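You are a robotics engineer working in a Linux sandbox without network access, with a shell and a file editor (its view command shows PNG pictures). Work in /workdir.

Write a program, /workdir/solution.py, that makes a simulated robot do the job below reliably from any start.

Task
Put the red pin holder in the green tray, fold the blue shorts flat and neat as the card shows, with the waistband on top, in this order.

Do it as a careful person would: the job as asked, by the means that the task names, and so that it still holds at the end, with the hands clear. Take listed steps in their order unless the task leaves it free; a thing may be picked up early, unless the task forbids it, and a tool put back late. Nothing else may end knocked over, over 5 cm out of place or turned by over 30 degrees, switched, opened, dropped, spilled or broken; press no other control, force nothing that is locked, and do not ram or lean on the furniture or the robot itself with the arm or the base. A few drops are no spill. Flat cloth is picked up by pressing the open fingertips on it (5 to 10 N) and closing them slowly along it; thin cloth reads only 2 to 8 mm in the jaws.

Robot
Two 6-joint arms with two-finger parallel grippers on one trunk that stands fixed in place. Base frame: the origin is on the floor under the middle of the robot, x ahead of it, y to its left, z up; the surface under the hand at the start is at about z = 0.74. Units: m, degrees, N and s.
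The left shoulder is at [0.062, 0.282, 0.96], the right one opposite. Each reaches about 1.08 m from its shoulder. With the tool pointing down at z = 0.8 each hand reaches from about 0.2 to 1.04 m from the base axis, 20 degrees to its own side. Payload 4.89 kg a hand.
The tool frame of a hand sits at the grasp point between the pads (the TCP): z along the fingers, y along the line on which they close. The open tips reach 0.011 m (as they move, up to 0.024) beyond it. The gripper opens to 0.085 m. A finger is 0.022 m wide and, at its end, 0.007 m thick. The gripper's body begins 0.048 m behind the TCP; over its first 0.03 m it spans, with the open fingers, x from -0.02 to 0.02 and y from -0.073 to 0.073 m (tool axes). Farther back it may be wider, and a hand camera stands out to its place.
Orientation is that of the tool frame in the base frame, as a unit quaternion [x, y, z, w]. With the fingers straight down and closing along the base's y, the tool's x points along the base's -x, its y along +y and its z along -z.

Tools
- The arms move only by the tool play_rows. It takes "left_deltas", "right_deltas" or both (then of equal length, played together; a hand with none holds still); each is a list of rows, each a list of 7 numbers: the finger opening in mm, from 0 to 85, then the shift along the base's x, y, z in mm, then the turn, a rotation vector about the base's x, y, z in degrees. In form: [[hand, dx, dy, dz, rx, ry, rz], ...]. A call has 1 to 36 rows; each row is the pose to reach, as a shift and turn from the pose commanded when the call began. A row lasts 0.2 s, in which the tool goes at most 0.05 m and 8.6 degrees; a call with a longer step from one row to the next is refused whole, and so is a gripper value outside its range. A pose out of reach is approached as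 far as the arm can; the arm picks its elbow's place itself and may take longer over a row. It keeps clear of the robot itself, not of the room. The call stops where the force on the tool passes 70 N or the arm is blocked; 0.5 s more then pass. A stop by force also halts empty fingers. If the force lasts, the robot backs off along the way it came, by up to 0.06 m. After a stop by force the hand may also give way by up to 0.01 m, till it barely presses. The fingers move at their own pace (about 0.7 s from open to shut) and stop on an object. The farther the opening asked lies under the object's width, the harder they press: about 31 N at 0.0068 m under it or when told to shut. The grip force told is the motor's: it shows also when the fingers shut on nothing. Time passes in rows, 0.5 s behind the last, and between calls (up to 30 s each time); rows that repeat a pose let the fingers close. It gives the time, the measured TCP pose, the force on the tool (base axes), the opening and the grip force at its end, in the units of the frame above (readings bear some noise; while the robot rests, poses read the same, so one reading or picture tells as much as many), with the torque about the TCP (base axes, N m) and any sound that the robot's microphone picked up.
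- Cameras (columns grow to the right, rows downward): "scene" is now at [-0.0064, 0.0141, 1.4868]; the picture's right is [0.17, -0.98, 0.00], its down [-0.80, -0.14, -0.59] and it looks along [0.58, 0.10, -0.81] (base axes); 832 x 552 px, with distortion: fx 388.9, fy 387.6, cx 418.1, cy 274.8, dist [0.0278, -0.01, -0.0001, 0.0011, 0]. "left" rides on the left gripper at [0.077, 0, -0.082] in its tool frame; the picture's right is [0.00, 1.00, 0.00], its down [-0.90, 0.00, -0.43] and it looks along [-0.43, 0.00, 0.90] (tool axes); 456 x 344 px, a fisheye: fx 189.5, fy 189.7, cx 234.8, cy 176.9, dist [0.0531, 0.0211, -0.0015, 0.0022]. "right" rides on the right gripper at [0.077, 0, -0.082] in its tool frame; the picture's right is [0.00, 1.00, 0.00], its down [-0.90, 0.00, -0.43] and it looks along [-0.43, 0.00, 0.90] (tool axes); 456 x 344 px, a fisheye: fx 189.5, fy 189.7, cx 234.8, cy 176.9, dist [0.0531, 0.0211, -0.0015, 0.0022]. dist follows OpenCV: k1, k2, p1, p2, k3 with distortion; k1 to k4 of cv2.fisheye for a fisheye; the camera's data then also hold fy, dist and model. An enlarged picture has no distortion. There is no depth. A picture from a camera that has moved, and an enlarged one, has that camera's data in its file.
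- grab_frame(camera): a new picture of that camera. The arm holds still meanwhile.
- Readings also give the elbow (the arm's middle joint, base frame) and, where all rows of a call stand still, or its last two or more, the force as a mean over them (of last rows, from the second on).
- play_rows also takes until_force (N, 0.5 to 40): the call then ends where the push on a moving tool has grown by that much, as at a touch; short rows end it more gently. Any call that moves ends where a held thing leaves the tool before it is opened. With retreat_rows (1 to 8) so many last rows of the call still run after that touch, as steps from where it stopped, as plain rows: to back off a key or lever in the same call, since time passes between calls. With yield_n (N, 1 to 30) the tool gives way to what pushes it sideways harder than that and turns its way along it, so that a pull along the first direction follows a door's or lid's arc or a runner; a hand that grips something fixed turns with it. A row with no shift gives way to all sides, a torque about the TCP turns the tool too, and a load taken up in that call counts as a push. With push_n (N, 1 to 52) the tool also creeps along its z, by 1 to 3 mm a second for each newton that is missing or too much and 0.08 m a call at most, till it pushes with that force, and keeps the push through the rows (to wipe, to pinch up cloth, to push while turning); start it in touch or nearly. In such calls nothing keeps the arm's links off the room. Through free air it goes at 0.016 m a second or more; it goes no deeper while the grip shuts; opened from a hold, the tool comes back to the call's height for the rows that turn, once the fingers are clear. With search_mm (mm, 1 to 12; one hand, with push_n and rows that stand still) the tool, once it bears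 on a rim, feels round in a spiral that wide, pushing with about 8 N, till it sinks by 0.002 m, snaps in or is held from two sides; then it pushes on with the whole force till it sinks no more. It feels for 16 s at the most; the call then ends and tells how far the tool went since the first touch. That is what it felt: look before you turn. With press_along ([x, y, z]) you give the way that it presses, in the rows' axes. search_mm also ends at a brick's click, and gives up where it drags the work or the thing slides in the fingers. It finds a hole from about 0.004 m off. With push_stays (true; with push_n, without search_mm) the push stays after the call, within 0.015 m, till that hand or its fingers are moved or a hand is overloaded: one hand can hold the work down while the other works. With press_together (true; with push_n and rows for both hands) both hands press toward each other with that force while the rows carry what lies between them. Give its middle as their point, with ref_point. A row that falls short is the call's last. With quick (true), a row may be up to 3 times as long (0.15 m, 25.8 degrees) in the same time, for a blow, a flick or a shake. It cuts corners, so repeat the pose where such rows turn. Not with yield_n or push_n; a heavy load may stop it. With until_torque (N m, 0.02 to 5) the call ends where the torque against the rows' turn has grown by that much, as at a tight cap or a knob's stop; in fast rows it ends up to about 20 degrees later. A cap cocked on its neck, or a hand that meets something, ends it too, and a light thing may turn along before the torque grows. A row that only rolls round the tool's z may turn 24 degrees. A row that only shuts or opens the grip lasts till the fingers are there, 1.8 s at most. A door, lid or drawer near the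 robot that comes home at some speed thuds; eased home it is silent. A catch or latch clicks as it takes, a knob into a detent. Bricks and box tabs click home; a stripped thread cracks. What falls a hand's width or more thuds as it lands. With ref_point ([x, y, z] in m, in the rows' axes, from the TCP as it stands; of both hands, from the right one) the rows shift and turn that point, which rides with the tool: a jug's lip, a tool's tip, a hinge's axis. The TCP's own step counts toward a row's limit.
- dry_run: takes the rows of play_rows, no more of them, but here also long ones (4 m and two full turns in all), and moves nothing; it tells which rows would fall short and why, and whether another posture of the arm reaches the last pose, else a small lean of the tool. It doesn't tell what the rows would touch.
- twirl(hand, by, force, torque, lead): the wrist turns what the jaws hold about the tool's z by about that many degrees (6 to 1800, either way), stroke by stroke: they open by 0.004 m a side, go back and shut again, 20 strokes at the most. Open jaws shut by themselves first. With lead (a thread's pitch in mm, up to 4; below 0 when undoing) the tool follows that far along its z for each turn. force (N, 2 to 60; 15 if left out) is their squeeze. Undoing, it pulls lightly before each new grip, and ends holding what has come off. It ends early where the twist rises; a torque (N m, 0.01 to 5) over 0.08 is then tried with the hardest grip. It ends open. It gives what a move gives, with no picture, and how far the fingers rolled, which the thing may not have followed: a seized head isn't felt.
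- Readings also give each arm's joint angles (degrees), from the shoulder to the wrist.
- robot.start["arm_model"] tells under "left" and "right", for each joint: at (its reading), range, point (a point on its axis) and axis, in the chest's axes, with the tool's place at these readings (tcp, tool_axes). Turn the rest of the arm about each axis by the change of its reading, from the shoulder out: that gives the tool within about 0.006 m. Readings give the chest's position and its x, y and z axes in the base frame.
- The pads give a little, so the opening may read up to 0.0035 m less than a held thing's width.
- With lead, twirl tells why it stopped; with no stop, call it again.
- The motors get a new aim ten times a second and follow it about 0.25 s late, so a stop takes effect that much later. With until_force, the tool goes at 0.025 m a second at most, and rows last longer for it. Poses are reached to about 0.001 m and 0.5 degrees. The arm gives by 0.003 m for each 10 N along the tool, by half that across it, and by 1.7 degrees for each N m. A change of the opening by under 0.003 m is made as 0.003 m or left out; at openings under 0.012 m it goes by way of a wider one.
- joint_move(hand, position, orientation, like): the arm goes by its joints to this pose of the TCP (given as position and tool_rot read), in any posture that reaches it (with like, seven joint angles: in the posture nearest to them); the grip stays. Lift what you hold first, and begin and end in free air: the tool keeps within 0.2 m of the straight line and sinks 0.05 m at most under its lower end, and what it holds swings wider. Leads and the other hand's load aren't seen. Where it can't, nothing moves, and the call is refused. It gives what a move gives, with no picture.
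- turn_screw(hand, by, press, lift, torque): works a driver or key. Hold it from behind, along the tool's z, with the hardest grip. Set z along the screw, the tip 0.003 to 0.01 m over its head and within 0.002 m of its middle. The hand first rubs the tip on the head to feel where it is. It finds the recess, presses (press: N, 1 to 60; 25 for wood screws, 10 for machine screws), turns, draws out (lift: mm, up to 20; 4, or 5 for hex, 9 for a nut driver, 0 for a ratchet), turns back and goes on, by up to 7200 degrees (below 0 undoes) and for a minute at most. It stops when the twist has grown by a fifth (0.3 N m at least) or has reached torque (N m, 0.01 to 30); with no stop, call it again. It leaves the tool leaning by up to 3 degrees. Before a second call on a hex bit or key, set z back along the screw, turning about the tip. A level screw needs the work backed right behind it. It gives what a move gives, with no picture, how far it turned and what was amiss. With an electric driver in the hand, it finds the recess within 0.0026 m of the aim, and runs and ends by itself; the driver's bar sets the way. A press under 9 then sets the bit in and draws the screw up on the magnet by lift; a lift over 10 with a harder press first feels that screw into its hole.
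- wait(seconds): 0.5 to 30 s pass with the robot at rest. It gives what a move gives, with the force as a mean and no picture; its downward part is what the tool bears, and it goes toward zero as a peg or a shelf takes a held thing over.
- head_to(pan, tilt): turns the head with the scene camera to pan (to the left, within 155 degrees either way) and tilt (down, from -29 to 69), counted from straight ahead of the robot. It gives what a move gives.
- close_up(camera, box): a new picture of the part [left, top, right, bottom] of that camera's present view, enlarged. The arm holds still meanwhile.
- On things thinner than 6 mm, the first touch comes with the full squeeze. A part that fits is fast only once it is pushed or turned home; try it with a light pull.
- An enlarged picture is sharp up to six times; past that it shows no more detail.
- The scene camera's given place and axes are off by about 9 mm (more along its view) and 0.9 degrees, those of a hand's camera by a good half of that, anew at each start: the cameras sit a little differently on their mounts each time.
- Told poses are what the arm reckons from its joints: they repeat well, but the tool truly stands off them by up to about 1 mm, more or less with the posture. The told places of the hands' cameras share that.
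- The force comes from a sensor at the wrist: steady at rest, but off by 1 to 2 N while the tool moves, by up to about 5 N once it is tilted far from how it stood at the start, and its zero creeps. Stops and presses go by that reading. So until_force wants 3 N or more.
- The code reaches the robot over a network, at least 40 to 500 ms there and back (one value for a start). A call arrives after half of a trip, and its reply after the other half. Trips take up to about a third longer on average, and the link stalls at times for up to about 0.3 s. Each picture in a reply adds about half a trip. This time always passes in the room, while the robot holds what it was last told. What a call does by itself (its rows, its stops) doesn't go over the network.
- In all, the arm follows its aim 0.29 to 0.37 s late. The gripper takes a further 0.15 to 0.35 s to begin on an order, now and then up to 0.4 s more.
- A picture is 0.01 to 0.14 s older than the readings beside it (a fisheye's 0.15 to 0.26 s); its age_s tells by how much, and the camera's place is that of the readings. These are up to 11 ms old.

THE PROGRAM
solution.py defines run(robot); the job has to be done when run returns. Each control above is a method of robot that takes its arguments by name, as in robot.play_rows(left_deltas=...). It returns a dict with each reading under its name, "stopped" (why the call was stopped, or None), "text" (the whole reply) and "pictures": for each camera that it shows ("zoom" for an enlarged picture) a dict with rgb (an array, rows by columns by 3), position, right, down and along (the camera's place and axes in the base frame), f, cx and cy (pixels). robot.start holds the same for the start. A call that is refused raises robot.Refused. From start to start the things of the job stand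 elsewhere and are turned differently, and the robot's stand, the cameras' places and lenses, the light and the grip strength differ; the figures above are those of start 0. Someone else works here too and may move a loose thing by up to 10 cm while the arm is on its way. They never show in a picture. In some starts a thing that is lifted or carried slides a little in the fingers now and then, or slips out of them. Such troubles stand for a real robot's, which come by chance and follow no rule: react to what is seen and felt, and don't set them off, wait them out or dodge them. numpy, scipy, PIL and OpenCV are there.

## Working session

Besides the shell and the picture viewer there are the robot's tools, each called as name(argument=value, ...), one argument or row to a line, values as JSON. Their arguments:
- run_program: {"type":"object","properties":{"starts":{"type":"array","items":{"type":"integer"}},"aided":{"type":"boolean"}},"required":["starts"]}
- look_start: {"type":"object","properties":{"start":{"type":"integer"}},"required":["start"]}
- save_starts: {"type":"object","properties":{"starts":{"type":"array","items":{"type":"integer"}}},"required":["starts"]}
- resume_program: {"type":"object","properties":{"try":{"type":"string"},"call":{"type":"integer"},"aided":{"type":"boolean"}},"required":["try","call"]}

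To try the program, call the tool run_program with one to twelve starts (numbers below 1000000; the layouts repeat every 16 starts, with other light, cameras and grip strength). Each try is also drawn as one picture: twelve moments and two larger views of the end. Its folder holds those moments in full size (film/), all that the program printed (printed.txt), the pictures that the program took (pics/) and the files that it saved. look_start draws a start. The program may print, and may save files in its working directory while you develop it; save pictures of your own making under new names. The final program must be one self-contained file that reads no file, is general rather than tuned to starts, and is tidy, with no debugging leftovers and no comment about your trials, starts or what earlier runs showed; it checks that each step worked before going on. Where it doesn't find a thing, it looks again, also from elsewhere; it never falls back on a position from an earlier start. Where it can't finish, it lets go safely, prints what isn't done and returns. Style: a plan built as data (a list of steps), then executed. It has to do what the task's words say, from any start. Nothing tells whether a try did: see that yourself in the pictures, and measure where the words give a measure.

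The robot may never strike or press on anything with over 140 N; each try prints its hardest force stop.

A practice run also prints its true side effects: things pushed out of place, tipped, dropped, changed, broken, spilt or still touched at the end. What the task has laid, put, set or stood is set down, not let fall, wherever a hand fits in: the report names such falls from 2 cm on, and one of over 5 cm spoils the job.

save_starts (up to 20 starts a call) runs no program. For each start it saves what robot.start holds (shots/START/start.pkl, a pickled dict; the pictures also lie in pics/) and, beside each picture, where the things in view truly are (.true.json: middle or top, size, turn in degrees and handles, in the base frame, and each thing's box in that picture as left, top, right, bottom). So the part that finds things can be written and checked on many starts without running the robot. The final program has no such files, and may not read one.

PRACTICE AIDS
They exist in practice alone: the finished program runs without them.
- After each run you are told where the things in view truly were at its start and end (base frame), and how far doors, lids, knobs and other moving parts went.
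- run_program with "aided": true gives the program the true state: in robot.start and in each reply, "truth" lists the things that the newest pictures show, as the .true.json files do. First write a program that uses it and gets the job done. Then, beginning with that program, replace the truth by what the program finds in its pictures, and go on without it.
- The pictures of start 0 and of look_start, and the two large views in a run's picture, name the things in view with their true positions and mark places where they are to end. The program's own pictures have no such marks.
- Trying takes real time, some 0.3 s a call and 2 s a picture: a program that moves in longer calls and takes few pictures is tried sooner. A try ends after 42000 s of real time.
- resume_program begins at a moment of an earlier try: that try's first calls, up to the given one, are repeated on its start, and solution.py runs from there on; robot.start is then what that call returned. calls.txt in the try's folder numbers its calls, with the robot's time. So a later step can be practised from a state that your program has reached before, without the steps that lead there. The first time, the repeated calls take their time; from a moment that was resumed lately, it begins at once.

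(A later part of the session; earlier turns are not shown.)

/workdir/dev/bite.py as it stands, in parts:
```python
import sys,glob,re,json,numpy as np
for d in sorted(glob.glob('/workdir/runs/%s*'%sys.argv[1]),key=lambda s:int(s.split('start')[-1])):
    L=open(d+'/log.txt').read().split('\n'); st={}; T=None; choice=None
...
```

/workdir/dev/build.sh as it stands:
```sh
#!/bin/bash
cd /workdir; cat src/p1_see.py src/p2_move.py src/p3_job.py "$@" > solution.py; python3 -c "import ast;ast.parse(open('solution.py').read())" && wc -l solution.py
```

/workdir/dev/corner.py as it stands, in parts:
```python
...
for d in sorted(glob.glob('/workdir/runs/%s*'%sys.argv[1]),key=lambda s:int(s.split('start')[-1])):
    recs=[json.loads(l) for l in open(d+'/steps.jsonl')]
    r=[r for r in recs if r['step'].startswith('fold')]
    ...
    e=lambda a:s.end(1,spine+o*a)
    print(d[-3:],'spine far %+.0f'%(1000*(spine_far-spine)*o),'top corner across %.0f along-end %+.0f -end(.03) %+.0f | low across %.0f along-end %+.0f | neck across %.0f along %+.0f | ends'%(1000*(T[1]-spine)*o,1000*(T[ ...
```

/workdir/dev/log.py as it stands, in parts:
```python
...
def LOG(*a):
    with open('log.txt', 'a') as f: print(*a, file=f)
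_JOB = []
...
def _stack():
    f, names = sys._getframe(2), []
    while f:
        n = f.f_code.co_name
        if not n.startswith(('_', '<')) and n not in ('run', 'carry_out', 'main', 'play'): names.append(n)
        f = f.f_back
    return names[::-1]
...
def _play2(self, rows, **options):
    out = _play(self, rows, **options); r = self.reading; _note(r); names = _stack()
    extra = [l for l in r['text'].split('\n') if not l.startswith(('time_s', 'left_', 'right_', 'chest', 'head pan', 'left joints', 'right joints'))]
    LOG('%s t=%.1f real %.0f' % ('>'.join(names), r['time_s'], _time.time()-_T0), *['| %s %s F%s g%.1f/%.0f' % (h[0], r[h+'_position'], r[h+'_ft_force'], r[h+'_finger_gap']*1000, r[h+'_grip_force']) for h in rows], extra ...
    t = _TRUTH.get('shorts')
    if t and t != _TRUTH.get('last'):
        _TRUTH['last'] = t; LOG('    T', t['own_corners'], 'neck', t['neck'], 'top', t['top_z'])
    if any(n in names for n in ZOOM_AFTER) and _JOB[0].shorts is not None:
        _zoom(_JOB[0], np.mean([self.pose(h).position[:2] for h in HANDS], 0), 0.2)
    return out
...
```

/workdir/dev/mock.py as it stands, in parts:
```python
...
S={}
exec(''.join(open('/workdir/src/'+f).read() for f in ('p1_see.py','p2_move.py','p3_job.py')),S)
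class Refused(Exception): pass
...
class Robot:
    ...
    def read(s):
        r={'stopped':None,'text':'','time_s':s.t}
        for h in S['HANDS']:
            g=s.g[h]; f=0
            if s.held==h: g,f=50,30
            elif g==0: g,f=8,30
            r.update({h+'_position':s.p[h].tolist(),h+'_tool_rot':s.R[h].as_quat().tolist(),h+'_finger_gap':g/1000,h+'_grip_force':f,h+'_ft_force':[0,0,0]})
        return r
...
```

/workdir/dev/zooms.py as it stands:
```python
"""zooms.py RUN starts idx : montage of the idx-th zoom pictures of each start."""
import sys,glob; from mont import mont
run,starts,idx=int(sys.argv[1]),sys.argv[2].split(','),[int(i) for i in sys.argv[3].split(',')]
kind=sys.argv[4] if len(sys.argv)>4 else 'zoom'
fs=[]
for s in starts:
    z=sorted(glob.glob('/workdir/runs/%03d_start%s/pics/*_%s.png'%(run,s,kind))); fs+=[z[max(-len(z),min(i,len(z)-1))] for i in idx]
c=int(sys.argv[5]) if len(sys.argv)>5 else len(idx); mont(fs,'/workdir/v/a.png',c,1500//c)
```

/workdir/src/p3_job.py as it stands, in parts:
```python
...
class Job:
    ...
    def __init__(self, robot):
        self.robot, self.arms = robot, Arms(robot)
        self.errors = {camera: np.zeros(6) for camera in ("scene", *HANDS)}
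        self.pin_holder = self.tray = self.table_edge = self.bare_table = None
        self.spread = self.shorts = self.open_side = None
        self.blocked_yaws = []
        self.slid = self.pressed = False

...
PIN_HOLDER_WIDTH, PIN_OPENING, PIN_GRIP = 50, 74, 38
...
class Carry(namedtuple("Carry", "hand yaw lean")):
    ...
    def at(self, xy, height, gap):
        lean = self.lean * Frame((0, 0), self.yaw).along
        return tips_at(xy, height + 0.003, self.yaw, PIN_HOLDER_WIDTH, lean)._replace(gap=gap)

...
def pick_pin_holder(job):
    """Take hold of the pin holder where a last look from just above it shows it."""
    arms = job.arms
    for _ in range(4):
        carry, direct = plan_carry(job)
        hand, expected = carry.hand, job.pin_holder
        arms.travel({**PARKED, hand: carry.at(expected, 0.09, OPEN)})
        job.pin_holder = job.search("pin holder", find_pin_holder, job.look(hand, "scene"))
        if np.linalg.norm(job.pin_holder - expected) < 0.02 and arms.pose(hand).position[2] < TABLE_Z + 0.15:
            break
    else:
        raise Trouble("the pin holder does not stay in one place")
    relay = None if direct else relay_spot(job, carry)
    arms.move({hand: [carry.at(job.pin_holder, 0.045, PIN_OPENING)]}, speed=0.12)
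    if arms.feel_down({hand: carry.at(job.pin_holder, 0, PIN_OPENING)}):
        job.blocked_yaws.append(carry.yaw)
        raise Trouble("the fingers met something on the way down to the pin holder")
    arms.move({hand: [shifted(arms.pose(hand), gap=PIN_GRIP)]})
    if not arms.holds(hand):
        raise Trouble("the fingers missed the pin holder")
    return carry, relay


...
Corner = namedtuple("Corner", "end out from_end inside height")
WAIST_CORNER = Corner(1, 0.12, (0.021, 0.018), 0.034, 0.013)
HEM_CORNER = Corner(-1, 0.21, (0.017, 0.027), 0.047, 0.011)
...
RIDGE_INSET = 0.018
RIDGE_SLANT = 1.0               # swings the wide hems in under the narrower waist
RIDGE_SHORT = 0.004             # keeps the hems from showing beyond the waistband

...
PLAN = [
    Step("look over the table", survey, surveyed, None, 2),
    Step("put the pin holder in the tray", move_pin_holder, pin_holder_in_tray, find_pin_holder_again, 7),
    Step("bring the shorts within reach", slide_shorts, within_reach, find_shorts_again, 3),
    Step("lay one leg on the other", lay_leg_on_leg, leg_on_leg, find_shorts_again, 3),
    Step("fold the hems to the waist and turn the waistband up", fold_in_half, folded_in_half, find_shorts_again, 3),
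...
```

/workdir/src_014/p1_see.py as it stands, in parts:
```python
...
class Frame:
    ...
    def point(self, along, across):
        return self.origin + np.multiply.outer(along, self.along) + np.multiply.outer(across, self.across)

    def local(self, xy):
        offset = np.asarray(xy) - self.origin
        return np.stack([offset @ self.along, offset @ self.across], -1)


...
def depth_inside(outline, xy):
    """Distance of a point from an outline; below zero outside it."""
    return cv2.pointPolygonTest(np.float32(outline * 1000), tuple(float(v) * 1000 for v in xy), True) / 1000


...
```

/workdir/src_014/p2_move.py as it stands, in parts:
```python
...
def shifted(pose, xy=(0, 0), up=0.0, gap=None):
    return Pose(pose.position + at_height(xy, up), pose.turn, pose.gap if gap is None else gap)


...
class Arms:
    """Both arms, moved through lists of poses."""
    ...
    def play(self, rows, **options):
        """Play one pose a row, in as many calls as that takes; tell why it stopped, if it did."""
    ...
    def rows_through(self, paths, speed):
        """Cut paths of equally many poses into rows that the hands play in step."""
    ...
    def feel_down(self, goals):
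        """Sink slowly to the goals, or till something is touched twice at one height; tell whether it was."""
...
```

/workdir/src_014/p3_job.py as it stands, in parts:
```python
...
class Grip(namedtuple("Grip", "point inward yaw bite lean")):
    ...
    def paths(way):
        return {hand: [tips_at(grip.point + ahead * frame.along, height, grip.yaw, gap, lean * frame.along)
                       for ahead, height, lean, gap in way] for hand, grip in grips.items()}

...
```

run_program(
  starts=[229,245,261,167,183,199,174,190,202,218,223,163],
  aided=true,
)

```text
start 229: the program ran to its end; ended at 169 s after 75 calls; force stops 0; side effects: none; picture: runs/016_start229/film.png
truly, at the start (base frame, m): red pin holder middle [0.879, -0.487, 0.758], turned -41.0 degrees; green tray top [0.83, 0.261, 0.744], turned -107.0 degrees; blue shorts middle [0.77, -0.152, 0.743], its own corners (two of the hem, then the upper outer ends) [[0.572, 0.074, 0.748], [0.607, -0.405, 0.748], [0.963, -0.286, 0.748], [0.941, 0.005, 0.752]], the middle of its top edge [0.953, -0.139, 0.742], 100% lying open
truly, at the end (base frame, m): red pin holder middle [0.835, 0.262, 0.762], turned -44.0 degrees; green tray top [0.83, 0.261, 0.744], turned -107.0 degrees; blue shorts middle [0.675, -0.216, 0.749], its own corners (two of the hem, then the upper outer ends) [[0.746, -0.332, 0.742], [0.771, -0.332, 0.755], [0.772, -0.254, 0.748], [0.763, -0.254, 0.762]], the middle of its top edge [0.766, -0.117, 0.754], 31% lying open
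Done: the folded shorts are 0.232 m wide and 0.196 m long.
real 2296 s

start 245: the program ran to its end; ended at 174 s after 75 calls; force stops 0; side effects: none; picture: runs/016_start245/film.png
truly, at the start (base frame, m): red pin holder middle [0.879, -0.487, 0.758], turned -41.0 degrees; green tray top [0.83, 0.261, 0.744], turned -107.0 degrees; blue shorts middle [0.77, -0.152, 0.743], its own corners (two of the hem, then the upper outer ends) [[0.572, 0.074, 0.748], [0.607, -0.405, 0.748], [0.963, -0.286, 0.748], [0.941, 0.005, 0.752]], the middle of its top edge [0.953, -0.139, 0.742], 100% lying open; green tray middle [0.83, 0.261, 0.752], turned -107.0 degrees
truly, at the end (base frame, m): red pin holder middle [0.835, 0.261, 0.762], turned -38.0 degrees; green tray top [0.83, 0.261, 0.744], turned -107.0 degrees; blue shorts middle [0.683, -0.213, 0.749], its own corners (two of the hem, then the upper outer ends) [[0.751, -0.339, 0.741], [0.772, -0.332, 0.76], [0.778, -0.247, 0.748], [0.771, -0.253, 0.761]], the middle of its top edge [0.774, -0.114, 0.755], 31% lying open
Done: the folded shorts are 0.232 m wide and 0.189 m long.
real 2375 s

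start 261: the program ran to its end; ended at 169 s after 74 calls; force stops 0; side effects: none; picture: runs/016_start261/film.png
truly, at the start (base frame, m): red pin holder middle [0.879, -0.487, 0.758], turned -41.0 degrees; green tray top [0.83, 0.261, 0.744], turned -107.0 degrees; blue shorts middle [0.77, -0.152, 0.743], its own corners (two of the hem, then the upper outer ends) [[0.572, 0.074, 0.748], [0.607, -0.405, 0.748], [0.963, -0.286, 0.748], [0.941, 0.005, 0.752]], the middle of its top edge [0.953, -0.139, 0.742], 100% lying open; green tray middle [0.83, 0.261, 0.752], turned -107.0 degrees
truly, at the end (base frame, m): red pin holder middle [0.835, 0.263, 0.762], turned -45.0 degrees; green tray top [0.83, 0.261, 0.744], turned -107.0 degrees; blue shorts middle [0.654, -0.152, 0.749], its own corners (two of the hem, then the upper outer ends) [[0.734, -0.266, 0.741], [0.759, -0.273, 0.745], [0.754, -0.189, 0.75], [0.745, -0.17, 0.764]], the middle of its top edge [0.738, -0.042, 0.746], 31% lying open
Done: the folded shorts are 0.230 m wide and 0.196 m long.
real 2343 s

start 167: the program ran to its end; ended at 160 s after 75 calls; force stops 0; side effects: none; picture: runs/016_start167/film.png
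truly, at the start (base frame, m): red pin holder middle [0.914, -0.33, 0.758], turned 86.0 degrees; green tray top [0.772, 0.423, 0.744], turned -61.0 degrees; blue shorts middle [0.736, -0.026, 0.743], its own corners (two of the hem, then the upper outer ends) [[0.564, 0.221, 0.748], [0.546, -0.259, 0.748], [0.913, -0.18, 0.748], [0.923, 0.112, 0.752]], the middle of its top edge [0.919, -0.033, 0.742], 100% lying open; green tray middle [0.772, 0.423, 0.752], turned -61.0 degrees
truly, at the end (base frame, m): red pin holder middle [0.774, 0.426, 0.762], turned 81.0 degrees; green tray top [0.772, 0.423, 0.744], turned -61.0 degrees; blue shorts middle [0.645, -0.14, 0.749], its own corners (two of the hem, then the upper outer ends) [[0.726, -0.261, 0.743], [0.753, -0.248, 0.749], [0.747, -0.173, 0.749], [0.739, -0.161, 0.763]], the middle of its top edge [0.73, -0.03, 0.753], 31% lying open
Done: the folded shorts are 0.231 m wide and 0.198 m long.
real 2314 s

start 183: the program ran to its end; ended at 162 s after 74 calls; force stops 0; side effects: none; picture: runs/016_start183/film.png
truly, at the start (base frame, m): red pin holder middle [0.914, -0.33, 0.758], turned 86.0 degrees; green tray top [0.772, 0.423, 0.744], turned -61.0 degrees; blue shorts middle [0.736, -0.026, 0.743], its own corners (two of the hem, then the upper outer ends) [[0.564, 0.221, 0.748], [0.546, -0.259, 0.748], [0.913, -0.18, 0.748], [0.923, 0.112, 0.752]], the middle of its top edge [0.919, -0.033, 0.742], 100% lying open; green tray middle [0.772, 0.423, 0.752], turned -61.0 degrees
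truly, at the end (base frame, m): red pin holder middle [0.775, 0.423, 0.762], turned 86.0 degrees; green tray top [0.772, 0.423, 0.744], turned -61.0 degrees; blue shorts middle [0.676, -0.146, 0.749], its own corners (two of the hem, then the upper outer ends) [[0.756, -0.265, 0.741], [0.774, -0.266, 0.754], [0.773, -0.186, 0.75], [0.761, -0.183, 0.764]], the middle of its top edge [0.768, -0.048, 0.756], 30% lying open
Done: the folded shorts are 0.222 m wide and 0.196 m long.
real 2202 s

start 199: the program ran to its end; ended at 158 s after 75 calls; force stops 0; side effects: none; picture: runs/016_start199/film.png
truly, at the start (base frame, m): red pin holder middle [0.914, -0.33, 0.758], turned 86.0 degrees; green tray top [0.772, 0.423, 0.744], turned -61.0 degrees; blue shorts middle [0.736, -0.026, 0.743], its own corners (two of the hem, then the upper outer ends) [[0.564, 0.221, 0.748], [0.546, -0.259, 0.748], [0.913, -0.18, 0.748], [0.923, 0.112, 0.752]], the middle of its top edge [0.919, -0.033, 0.742], 100% lying open; green tray middle [0.772, 0.423, 0.752], turned -61.0 degrees
truly, at the end (base frame, m): red pin holder middle [0.774, 0.425, 0.762], turned 75.0 degrees; green tray top [0.772, 0.423, 0.744], turned -61.0 degrees; blue shorts middle [0.646, -0.138, 0.749], its own corners (two of the hem, then the upper outer ends) [[0.726, -0.255, 0.741], [0.744, -0.254, 0.754], [0.744, -0.178, 0.749], [0.736, -0.168, 0.763]], the middle of its top edge [0.736, -0.035, 0.755], 30% lying open
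Done: the folded shorts are 0.220 m wide and 0.194 m long.
real 2255 s

start 174: the program ran to its end; ended at 171 s after 74 calls; force stops 0; side effects: none; picture: runs/016_start174/film.png
truly, at the start (base frame, m): red pin holder middle [0.818, -0.18, 0.758], turned -12.0 degrees; green tray top [0.816, 0.411, 0.744], turned -90.0 degrees; blue shorts middle [0.751, 0.074, 0.743], its own corners (two of the hem, then the upper outer ends) [[0.565, 0.31, 0.748], [0.574, -0.169, 0.748], [0.936, -0.07, 0.748], [0.93, 0.222, 0.751]], the middle of its top edge [0.934, 0.078, 0.742], 100% lying open
truly, at the end (base frame, m): red pin holder middle [0.821, 0.411, 0.762], turned -13.0 degrees; green tray top [0.816, 0.411, 0.744], turned -90.0 degrees; blue shorts middle [0.597, 0.146, 0.749], its own corners (two of the hem, then the upper outer ends) [[0.701, 0.262, 0.75], [0.676, 0.263, 0.741], [0.691, 0.164, 0.765], [0.697, 0.178, 0.749]], the middle of its top edge [0.682, 0.033, 0.747], 31% lying open
Done: the folded shorts are 0.229 m wide and 0.197 m long.
real 2301 s

start 190: the program ran to its end; ended at 161 s after 74 calls; force stops 0; side effects: none; picture: runs/016_start190/film.png
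truly, at the start (base frame, m): red pin holder middle [0.818, -0.18, 0.758], turned -12.0 degrees; green tray top [0.816, 0.411, 0.744], turned -90.0 degrees; blue shorts middle [0.751, 0.074, 0.743], its own corners (two of the hem, then the upper outer ends) [[0.565, 0.31, 0.748], [0.574, -0.169, 0.748], [0.936, -0.07, 0.748], [0.93, 0.222, 0.751]], the middle of its top edge [0.934, 0.078, 0.742], 100% lying open; green tray middle [0.816, 0.411, 0.752], turned -90.0 degrees
truly, at the end (base frame, m): red pin holder middle [0.822, 0.413, 0.762], turned -16.0 degrees; green tray top [0.816, 0.411, 0.744], turned -90.0 degrees; blue shorts middle [0.596, 0.154, 0.749], its own corners (two of the hem, then the upper outer ends) [[0.681, 0.285, 0.75], [0.653, 0.284, 0.741], [0.689, 0.181, 0.764], [0.699, 0.193, 0.749]], the middle of its top edge [0.692, 0.049, 0.747], 31% lying open
Done: the folded shorts are 0.236 m wide and 0.200 m long.
real 2301 s

start 202: the program ran to its end; ended at 172 s after 74 calls; force stops 0; side effects: none; picture: runs/016_start202/film.png
truly, at the start (base frame, m): red pin holder middle [0.933, -0.275, 0.758], turned -171.0 degrees; green tray top [0.823, 0.359, 0.744], turned -81.0 degrees; blue shorts middle [0.823, -0.012, 0.743], its own corners (two of the hem, then the upper outer ends) [[0.642, 0.228, 0.748], [0.642, -0.252, 0.748], [1.006, -0.16, 0.748], [1.005, 0.132, 0.752]], the middle of its top edge [1.006, -0.012, 0.742], 100% lying open; green tray middle [0.823, 0.359, 0.752], turned -81.0 degrees
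truly, at the end (base frame, m): red pin holder middle [0.826, 0.36, 0.762], turned -170.0 degrees; green tray top [0.823, 0.359, 0.744], turned -81.0 degrees; blue shorts middle [0.677, -0.103, 0.749], its own corners (two of the hem, then the upper outer ends) [[0.761, -0.225, 0.742], [0.773, -0.222, 0.755], [0.772, -0.137, 0.748], [0.765, -0.141, 0.762]], the middle of its top edge [0.763, -0.001, 0.754], 30% lying open
Done: the folded shorts are 0.226 m wide and 0.191 m long.
real 2419 s

start 218: the program ran to its end; ended at 175 s after 77 calls; force stops 0; side effects: none; picture: runs/016_start218/film.png
truly, at the start (base frame, m): red pin holder middle [0.933, -0.275, 0.758], turned -171.0 degrees; green tray top [0.823, 0.359, 0.744], turned -81.0 degrees; blue shorts middle [0.823, -0.012, 0.743], its own corners (two of the hem, then the upper outer ends) [[0.642, 0.228, 0.748], [0.642, -0.252, 0.748], [1.006, -0.16, 0.748], [1.005, 0.132, 0.752]], the middle of its top edge [1.006, -0.012, 0.742], 100% lying open; green tray middle [0.823, 0.359, 0.752], turned -81.0 degrees
truly, at the end (base frame, m): red pin holder middle [0.826, 0.361, 0.762], turned -170.0 degrees; green tray top [0.823, 0.359, 0.744], turned -81.0 degrees; blue shorts middle [0.642, -0.159, 0.749], its own corners (two of the hem, then the upper outer ends) [[0.723, -0.273, 0.742], [0.735, -0.274, 0.755], [0.738, -0.203, 0.748], [0.73, -0.2, 0.763]], the middle of its top edge [0.738, -0.068, 0.754], 30% lying open
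Done: the folded shorts are 0.218 m wide and 0.198 m long.
real 2391 s

start 223: the program ran to its end; ended at 156 s after 74 calls; force stops 0; side effects: none; picture: runs/016_start223/film.png
truly, at the start (base frame, m): red pin holder middle [0.884, -0.362, 0.758], turned 19.0 degrees; green tray top [0.705, 0.488, 0.744], turned -76.0 degrees; blue shorts middle [0.71, 0.141, 0.743], its own corners (two of the hem, then the upper outer ends) [[0.519, 0.373, 0.748], [0.539, -0.106, 0.748], [0.899, 0.001, 0.748], [0.886, 0.293, 0.752]], the middle of its top edge [0.893, 0.149, 0.742], 100% lying open; green tray middle [0.705, 0.488, 0.752], turned -76.0 degrees
truly, at the end (base frame, m): red pin holder middle [0.708, 0.49, 0.762], turned 19.0 degrees; green tray top [0.705, 0.488, 0.744], turned -76.0 degrees; blue shorts middle [0.621, -0.063, 0.749], its own corners (two of the hem, then the upper outer ends) [[0.697, -0.181, 0.741], [0.725, -0.189, 0.745], [0.721, -0.1, 0.749], [0.711, -0.084, 0.763]], the middle of its top edge [0.705, 0.047, 0.745], 32% lying open; green tray middle [0.705, 0.488, 0.752], turned -76.0 degrees
Done: the folded shorts are 0.237 m wide and 0.194 m long.
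real 2253 s

start 163: the program ran to its end; ended at 185 s after 74 calls; force stops 0; side effects: none; picture: runs/016_start163/film.png
truly, at the start (base frame, m): red pin holder middle [0.834, -0.552, 0.758], turned -67.0 degrees; green tray top [0.759, 0.307, 0.744], turned -115.0 degrees; blue shorts middle [0.737, -0.089, 0.743], its own corners (two of the hem, then the upper outer ends) [[0.569, 0.16, 0.748], [0.543, -0.318, 0.748], [0.91, -0.245, 0.753], [0.924, 0.045, 0.758]], the middle of its top edge [0.918, -0.099, 0.749], 100% lying open; green tray middle [0.759, 0.307, 0.752], turned -115.0 degrees
truly, at the end (base frame, m): red pin holder middle [0.762, 0.307, 0.762], turned -66.0 degrees; green tray top [0.759, 0.307, 0.744], turned -115.0 degrees; blue shorts middle [0.598, 0.037, 0.749], its own corners (two of the hem, then the upper outer ends) [[0.714, 0.142, 0.747], [0.687, 0.148, 0.741], [0.694, 0.054, 0.765], [0.701, 0.065, 0.75]], the middle of its top edge [0.675, -0.08, 0.749], 31% lying open
Done: the folded shorts are 0.226 m wide and 0.196 m long.
real 2307 s
```

```bash
cd /workdir; python3 dev/bite.py 016 | sed 's/down [^p]*pinch/pinch/g'; python3 dev/res.py 016 lay,press | sed 's/true None//'; cd dev; python3 zooms.py 16 229,245,261,167,183,199,174,190,202,218,223,163 -1 zoom 4
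```

```text
163(-1,r(0,10)(0,0))     | hem pinch -13, +1, 8 g3.5/24 carry -13, +0,14 end  -5 z17 | waist pinch +15, +1, 7 g8.0/14 carry +18, +0,18 end -12 z25 
167(1,r(20,10)(0,10))    | hem pinch -12, +4, 6 g8.4/ 5 carry -13, +0,19 end  -1 z15 | waist pinch +17, +2,12 g4.3/27 carry +15, +1,15 end -14 z21 
174(-1,l(10,0)(0,0))     | hem pinch -10, +0,14 g3.6/ 5 carry -10, +1,20 end  -7 z16 | waist pinch +20, +3, 8 g8.4/ 4 carry +14, +2,14 end -15 z23 
183(1,r(20,20)(0,20))    | hem pinch -13, +1, 1 g3.9/ 8 carry  -4, +1, 8 end  -2 z18 | waist pinch +19, +2,11 g4.8/22 carry +19, +2,18 end  -5 z23 
190(-1,l(10,10)(0,10))   | hem pinch -12, +2,14 g6.5/27 carry -10, +0,21 end  +0 z15 | waist pinch +17, +1, 8 g5.9/29 carry +17, +2,16 end -20 z25 
199(1,r(20,10)(0,10))    | hem pinch  -9, +2, 7 g6.1/16 carry  -5, +1,13 end  -8 z16 | waist pinch +19, +0,11 g4.3/24 carry +16, +1,14 end  -9 z20 
202(1,r(30,10)(0,10))    | hem pinch -13, +1,13 g3.7/15 carry -10, +1,19 end  -0 z14 | waist pinch +24, +4,10 g4.4/38 carry +16, +4,12 end  -0 z20 
218(1,r(20,20)(0,20))    | hem pinch -13, +0,14 g3.2/39 carry  -9, +0,18 end  +1 z13 | waist pinch +17, +1,11 g3.8/40 carry +17, +1,18 end  -6 z23 
223(1,l(0,20)(0,0))      | hem pinch -13, +3,13 g8.3/15 carry -13, +1,15 end -12 z17 | waist pinch +13, +1, 9 g5.0/14 carry +18, +0,24 end -14 z22 
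229(1,r(20,20)(0,20))    | hem pinch -13, +1,16 g3.2/30 carry  -9, +1,21 end  -5 z14 | waist pinch +20, +1,11 g5.5/ 5 carry +19, +2,18 end  -5 z22 
245(1,r(20,20)(0,20))    | hem pinch -12, +1, 0 g3.6/11 carry  -2, +1, 7 end  -5 z18 | waist pinch +16, +1,11 g3.9/38 carry +16, +1,18 end  -1 z21 
261(1,r(20,10)(0,10))    | hem pinch -12, +3,15 g6.4/ 5 carry -10, +2,23 end -12 z18 | waist pinch +15, +1,11 g4.4/28 carry +12, +1,14 end -20 z21 
163    lay   side+1 ang -1.0 hem( +5, -5) waist( -4,-12) z h 2,17 w 7,25 top 25 seen 230x375  t109
163    press side+1 ang -9.6 hem(-28, +1) waist( -5,-12) z h 7, 1 w10,25 top 27 hem-waist -11 seen 226x196  t177
167    lay   side-1 ang -0.3 hem(+10, -1) waist( -5,-14) z h 2,15 w 4,21 top 27 seen 226x374  t88
167    press side-1 ang +6.4 hem(-28,+10) waist( -7,-13) z h 9, 3 w 9,23 top 27 hem-waist -13 seen 231x198  t154
174    lay   side+1 ang +2.0 hem( +2, -7) waist( -5,-15) z h 2,16 w 6,23 top 25 seen 239x373  t98
174    press side+1 ang -5.2 hem(-25, -1) waist( -5,-14) z h10, 1 w 9,25 top 25 hem-waist -14 seen 229x197  t164
183    lay   side-1 ang -0.2 hem( +6, -2) waist( -7, -5) z h 2,18 w 4,23 top 25 seen 227x374  t90
183    press side-1 ang +1.0 hem(-18, -1) waist(-12, -3) z h14, 1 w10,24 top 26 hem-waist  -3 seen 222x196  t155
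190    lay   side+1 ang +3.2 hem(+10, -1) waist( -2,-20) z h 2,15 w 8,25 top 26 seen 234x374  t91
190    press side+1 ang -0.1 hem(-28, -1) waist(-10,-12) z h10, 1 w 9,24 top 27 hem-waist -27 seen 236x200  t155
199    lay   side-1 ang -1.2 hem( +9, -8) waist( -6, -9) z h 2,16 w 4,20 top 26 seen 232x372  t91
199    press side-1 ang +1.0 hem(-18, +1) waist( -8,-10) z h14, 1 w 9,23 top 27 hem-waist  -6 seen 220x194  t153
202    lay   side-1 ang -0.3 hem( +1, -0) waist( -7, +0) z h 2,14 w 4,20 top 25 seen 227x373  t98
202    press side-1 ang +2.9 hem(-12, +2) waist( -7, +4) z h15, 2 w 8,22 top 24 hem-waist  -6 seen 226x191  t165
218    lay   side-1 ang -0.8 hem( +2, +1) waist( -7, -6) z h 2,13 w 4,23 top 25 seen 226x375  t97
218    press side-1 ang -0.1 hem(-12, -1) waist( -8, -3) z h15, 2 w 8,23 top 28 hem-waist  -5 seen 218x198  t168
223    lay   side-1 ang +0.9 hem( +7,-12) waist(-10,-14) z h 2,17 w 5,22 top 29 seen 234x373  t87
223    press side-1 ang +4.5 hem(-27,-10) waist( -9,-17) z h 5, 1 w 9,23 top 28 hem-waist -12 seen 237x194  t150
229    lay   side-1 ang -0.4 hem( +2, -5) waist( -6, -5) z h 2,14 w 4,22 top 25 seen 228x370  t93
229    press side-1 ang -0.1 hem(-25, +0) waist( -9, +0) z h15, 2 w 8,22 top 26 hem-waist  -9 seen 232x196  t161
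245    lay   side-1 ang -2.3 hem( +2, -5) waist( -6, -1) z h 2,18 w 4,21 top 24 seen 234x374  t99
245    press side-1 ang +0.1 hem(-21, +7) waist( -7, +6) z h20, 1 w 8,21 top 24 hem-waist -13 seen 232x189  t167
261    lay   side-1 ang -2.4 hem( +5,-12) waist( -6,-20) z h 2,18 w 4,21 top 29 seen 227x374  t95
261    press side-1 ang +4.6 hem(-24, -9) waist( -7,-20) z h 5, 1 w10,24 top 27 hem-waist -10 seen 230x196  t162
```

View /workdir/v/a.png

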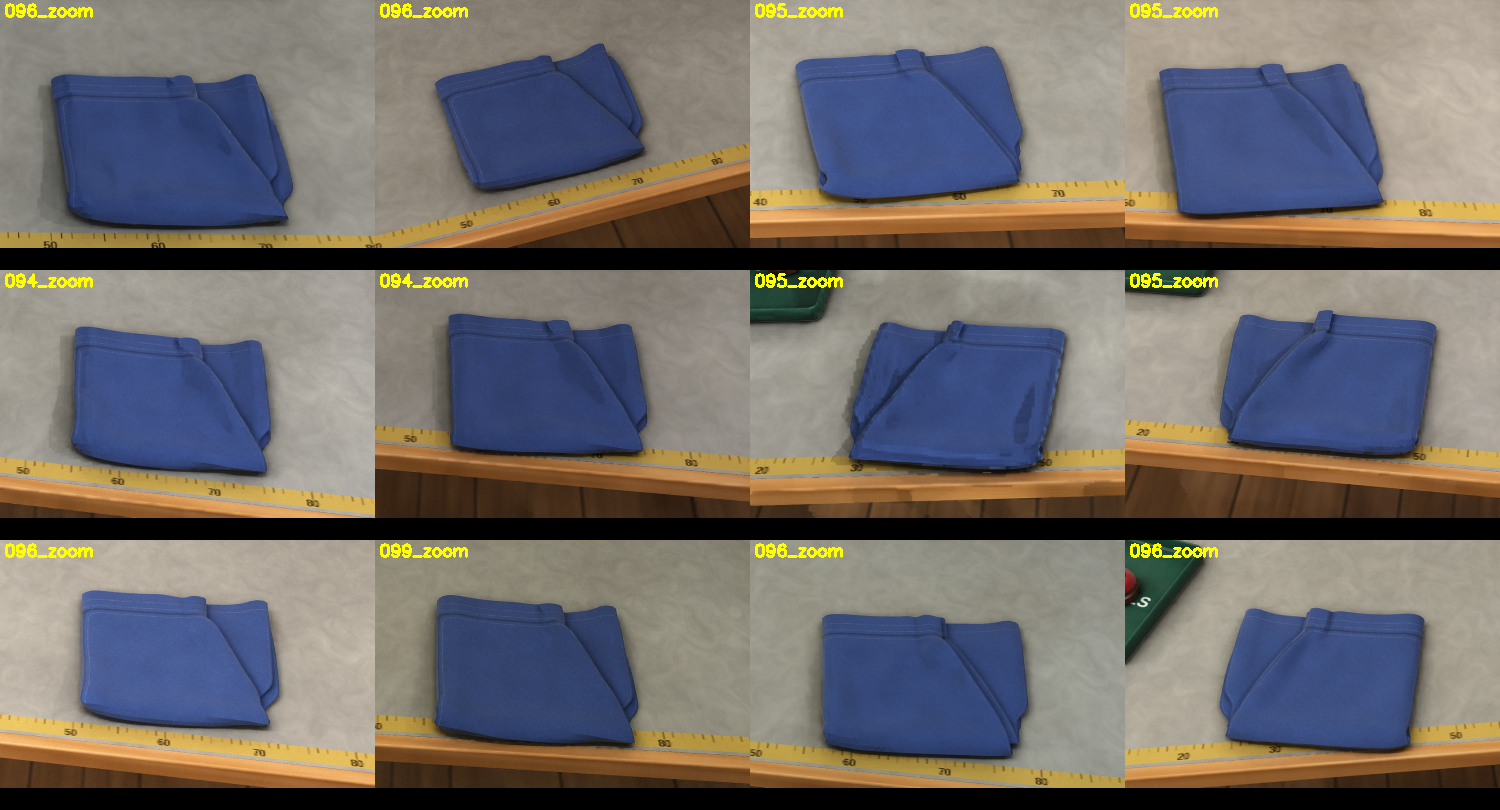

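```bash
cd /workdir; cat > dev/size.py <<'E'
import sys,glob,json,numpy as np,cv2
G={}; exec(''.join(open('/workdir/src/'+f).read() for f in ('p1_see.py','p2_move.py','p3_job.py')),G)
def ext(o,a):
    p=G['Frame']((0,0),a).local(o); return '%3.0fx%3.0f'%tuple(1000*np.ptp(p,axis=0)[::-1])
import matplotlib; matplotlib.use('Agg'); import matplotlib.pyplot as plt
ds=sorted(glob.glob('/workdir/runs/%s*'%sys.argv[1]),key=lambda s:int(s.split('start')[-1]))
fig,ax=plt.subplots(3,4,figsize=(14,10)); ax=ax.ravel()
for k,d in enumerate(ds):
    recs=[json.loads(l) for l in open(d+'/steps.jsonl')]; r=recs[-1]
    if not r['step'].startswith('press'): continue
    o=np.array(r['outline']); a=r['angle']; s=G['Cloth'](o,G['Frame'](np.array(r['origin']),a)); op=r['open_side']
    rect=cv2.minAreaRect(np.float32(o*1000)); ar=(rect[2]-a+45)%90-45+a
    P=s.points; m=(op*P[:,1]<(op*P[:,1]).min()+.03)&(P[:,0]>s.low[0]+.03)&(P[:,0]<s.high[0]-.03); sp=a+np.degrees(np.arctan(np.polyfit(P[m,0],P[m,1],1)[0]))
    m=(P[:,0]<s.low[0]+.03)&(P[:,1]>s.low[1]+.03)&(P[:,1]<s.high[1]-.03); fo=a-np.degrees(np.arctan(np.polyfit(P[m,1],P[m,0],1)[0]))
    c=np.array(r['truth']['own_corners']); n=np.array(r['truth']['neck']); w=(c[2]+c[3])/2; wa=G['heading'](op*(w-n)[:2])-90
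    print(d[-3:],'square',ext(o,a),'minrect %+.1f'%(op*(ar-a)),ext(o,ar),'spine %+.1f'%(op*(sp-a)),ext(o,sp),'fold %+.1f'%(op*(fo-a)),ext(o,fo),'waist %+.1f'%(op*(wa-a)),ext(o,wa),'ang %.1f'%a)
    F=G['Frame'](s.middle,a); q=F.local(o)*1000; ax[k].plot(op*q[:,1],q[:,0]); t=F.local(np.r_[c,[n]][:,:2])*1000; ax[k].plot(op*t[:,1],t[:,0],'r.'); ax[k].set_aspect(1); ax[k].set_title(d[-3:]); ax[k].plot([-110,110,110,-110,-110],[-100,-100,100,100,-100],'k:',lw=.7)
plt.tight_layout(); plt.savefig('/workdir/v/a.png',dpi=90)
E
python3 dev/size.py 016
```

```text
Traceback (most recent call last):
  File "/workdir/dev/size.py", line 5, in <module>
    import matplotlib; matplotlib.use('Agg'); import matplotlib.pyplot as plt
    ^^^^^^^^^^^^^^^^^
ModuleNotFoundError: No module named 'matplotlib'
```

```bash
cd /workdir; python3 - <<'E'
p='dev/size.py'; s=open(p).read()
s=s.replace("import matplotlib; matplotlib.use('Agg'); import matplotlib.pyplot as plt\n","").replace("fig,ax=plt.subplots(3,4,figsize=(14,10)); ax=ax.ravel()","img=np.full((3*280,4*300,3),255,np.uint8)")
s=s[:s.index("    F=G['Frame'](s.middle,a)")]+'''    F=G['Frame'](s.middle,a); O=np.array([150+300*(k%4),140+280*(k//4)]); px=lambda q:np.int32(np.round(O+np.c_[op*q[:,1],-q[:,0]]*1000))
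    cv2.rectangle(img,tuple(int(v) for v in O-(110,100)),tuple(int(v) for v in O+(110,100)),(190,190,190),1); cv2.polylines(img,[px(F.local(o))],True,(160,60,0),1,cv2.LINE_AA)
    for q in px(F.local(np.r_[c,[n]][:,:2])): cv2.circle(img,(int(q[0]),int(q[1])),3,(0,0,255),-1)
    cv2.putText(img,d.split('start')[-1],(int(O[0])-20,int(O[1])),0,.6,(0,0,0))
cv2.imwrite('/workdir/v/a.png',img)
'''
open(p,'w').write(s)
E
python3 dev/size.py 016
```

```text
163 square 226x197 minrect -0.2 226x197 spine -2.0 227x200 fold -1.7 226x200 waist +0.4 227x198 ang -9.6
167 square 232x198 minrect +1.1 233x197 spine -0.3 233x199 fold -0.7 234x200 waist +1.0 233x198 ang 6.4
174 square 230x198 minrect +0.8 231x197 spine -2.5 231x202 fold -0.9 229x199 waist +0.3 230x198 ang -5.2
183 square 222x197 minrect -0.7 223x196 spine -1.0 223x196 fold -0.7 223x196 waist +1.5 224x201 ang 1.0
190 square 237x201 minrect -0.0 237x201 spine -2.1 237x204 fold +0.4 237x201 waist -0.7 237x202 ang -0.1
199 square 221x195 minrect -1.0 220x196 spine -1.9 221x196 fold -2.0 221x196 waist -0.7 220x196 ang 1.0
202 square 227x191 minrect -0.0 227x191 spine -0.1 227x192 fold -0.6 227x192 waist +0.7 228x192 ang 2.9
218 square 218x198 minrect +0.6 217x198 spine +0.1 218x198 fold -2.5 223x200 waist +1.6 219x200 ang -0.1
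223 square 238x195 minrect -0.0 238x195 spine -1.2 238x196 fold -0.8 238x196 waist -0.0 238x195 ang 4.5
229 square 232x197 minrect -1.5 230x195 spine -1.9 230x196 fold -0.6 231x196 waist -0.8 231x195 ang -0.1
245 square 234x189 minrect -0.3 233x189 spine -2.6 232x195 fold -0.2 233x189 waist -0.1 233x189 ang 0.1
261 square 231x196 minrect +0.0 231x196 spine -2.3 234x199 fold -2.3 234x199 waist -0.2 231x197 ang 4.6
```

View /workdir/v/a.png

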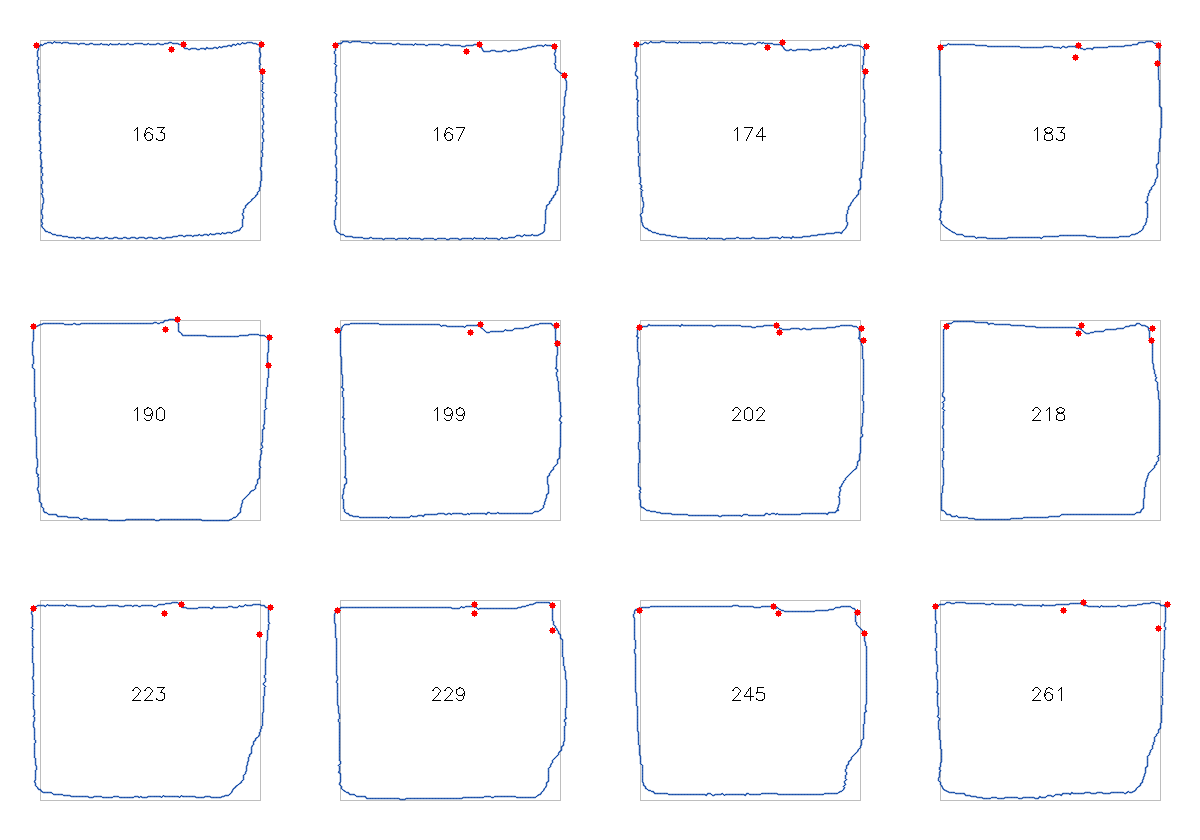

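```bash
cd /workdir; python3 - <<'E'
p='src/p3_job.py'; s=open(p).read()
def swap(a,b):
    global s
    assert s.count(a)==1,(s.count(a),a); s=s.replace(a,b)
swap("RIDGE_SLANT = 1.0 ","RIDGE_SLANT = 1.5 ")
swap("RIDGE_SHORT = 0.004 ","RIDGE_SHORT = 0.005 ")
swap("(0.021, 0.018), 0.034,","(0.021, 0.018), 0.030,")
swap('''    if arms.feel_down({hand: carry.at(job.pin_holder, 0, PIN_OPENING)}):''','''    on_cloth = depth_inside(job.shorts.outline, job.pin_holder) > -0.02
    if arms.feel_down({hand: carry.at(job.pin_holder, 0.007 * on_cloth, PIN_OPENING)}):''')
open(p,'w').write(s)
E
cat > dev/v7.py <<'E'
_move = Arms.move
_DROPPED = []
def _move2(self, paths, speed=0.22, **o):
    job = _JOB[0]; names = _stack() + [sys._getframe(1).f_code.co_name]
    if speed == 0.16 and not _DROPPED:
        (hand, (up, goal)), = paths.items(); f = job.spread.frame; k = (START // 16) % 6
        t = job.tray.outline; rims = (t + np.roll(t, 1, 0)) / 2
        spot = [f.point(0.2, 0.0), f.point(0.15, -0.215), f.point(0.345, 0.0), f.point(0.345, -0.13),
                min(rims, key=lambda r: r[1]), f.point(0.02, 0.05)][k]
        last = k == 4 and np.linalg.norm(goal.position[:2] - job.tray.middle) < 0.08
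        if k != 4 or last:
            _DROPPED.append(1); at = shifted(up, spot - job.pin_holder)
            _move(self, {hand: [up, at]}, speed)
            self.play({hand: [shifted(at, gap=62)] * 4}); LOG('    DROP', k, spot.round(3))
            self.play(self.rows_through({hand: [shifted(at, up=0.04, gap=62), shifted(at, up=0.04, gap=38)]}, 0.1))
            return
    return _move(self, paths, speed, **o)
Arms.move = _move2
del PLAN[3:]
E
dev/build.sh dev/log.py dev/v7.py; python3 -c "
for l in (0,11):
    print([ (s,(s//16)%6) for s in range(288+l,288+96,16)])"
```

```text
1163 solution.py
[(288, 0), (304, 1), (320, 2), (336, 3), (352, 4), (368, 5)]
[(299, 0), (315, 1), (331, 2), (347, 3), (363, 4), (379, 5)]
```

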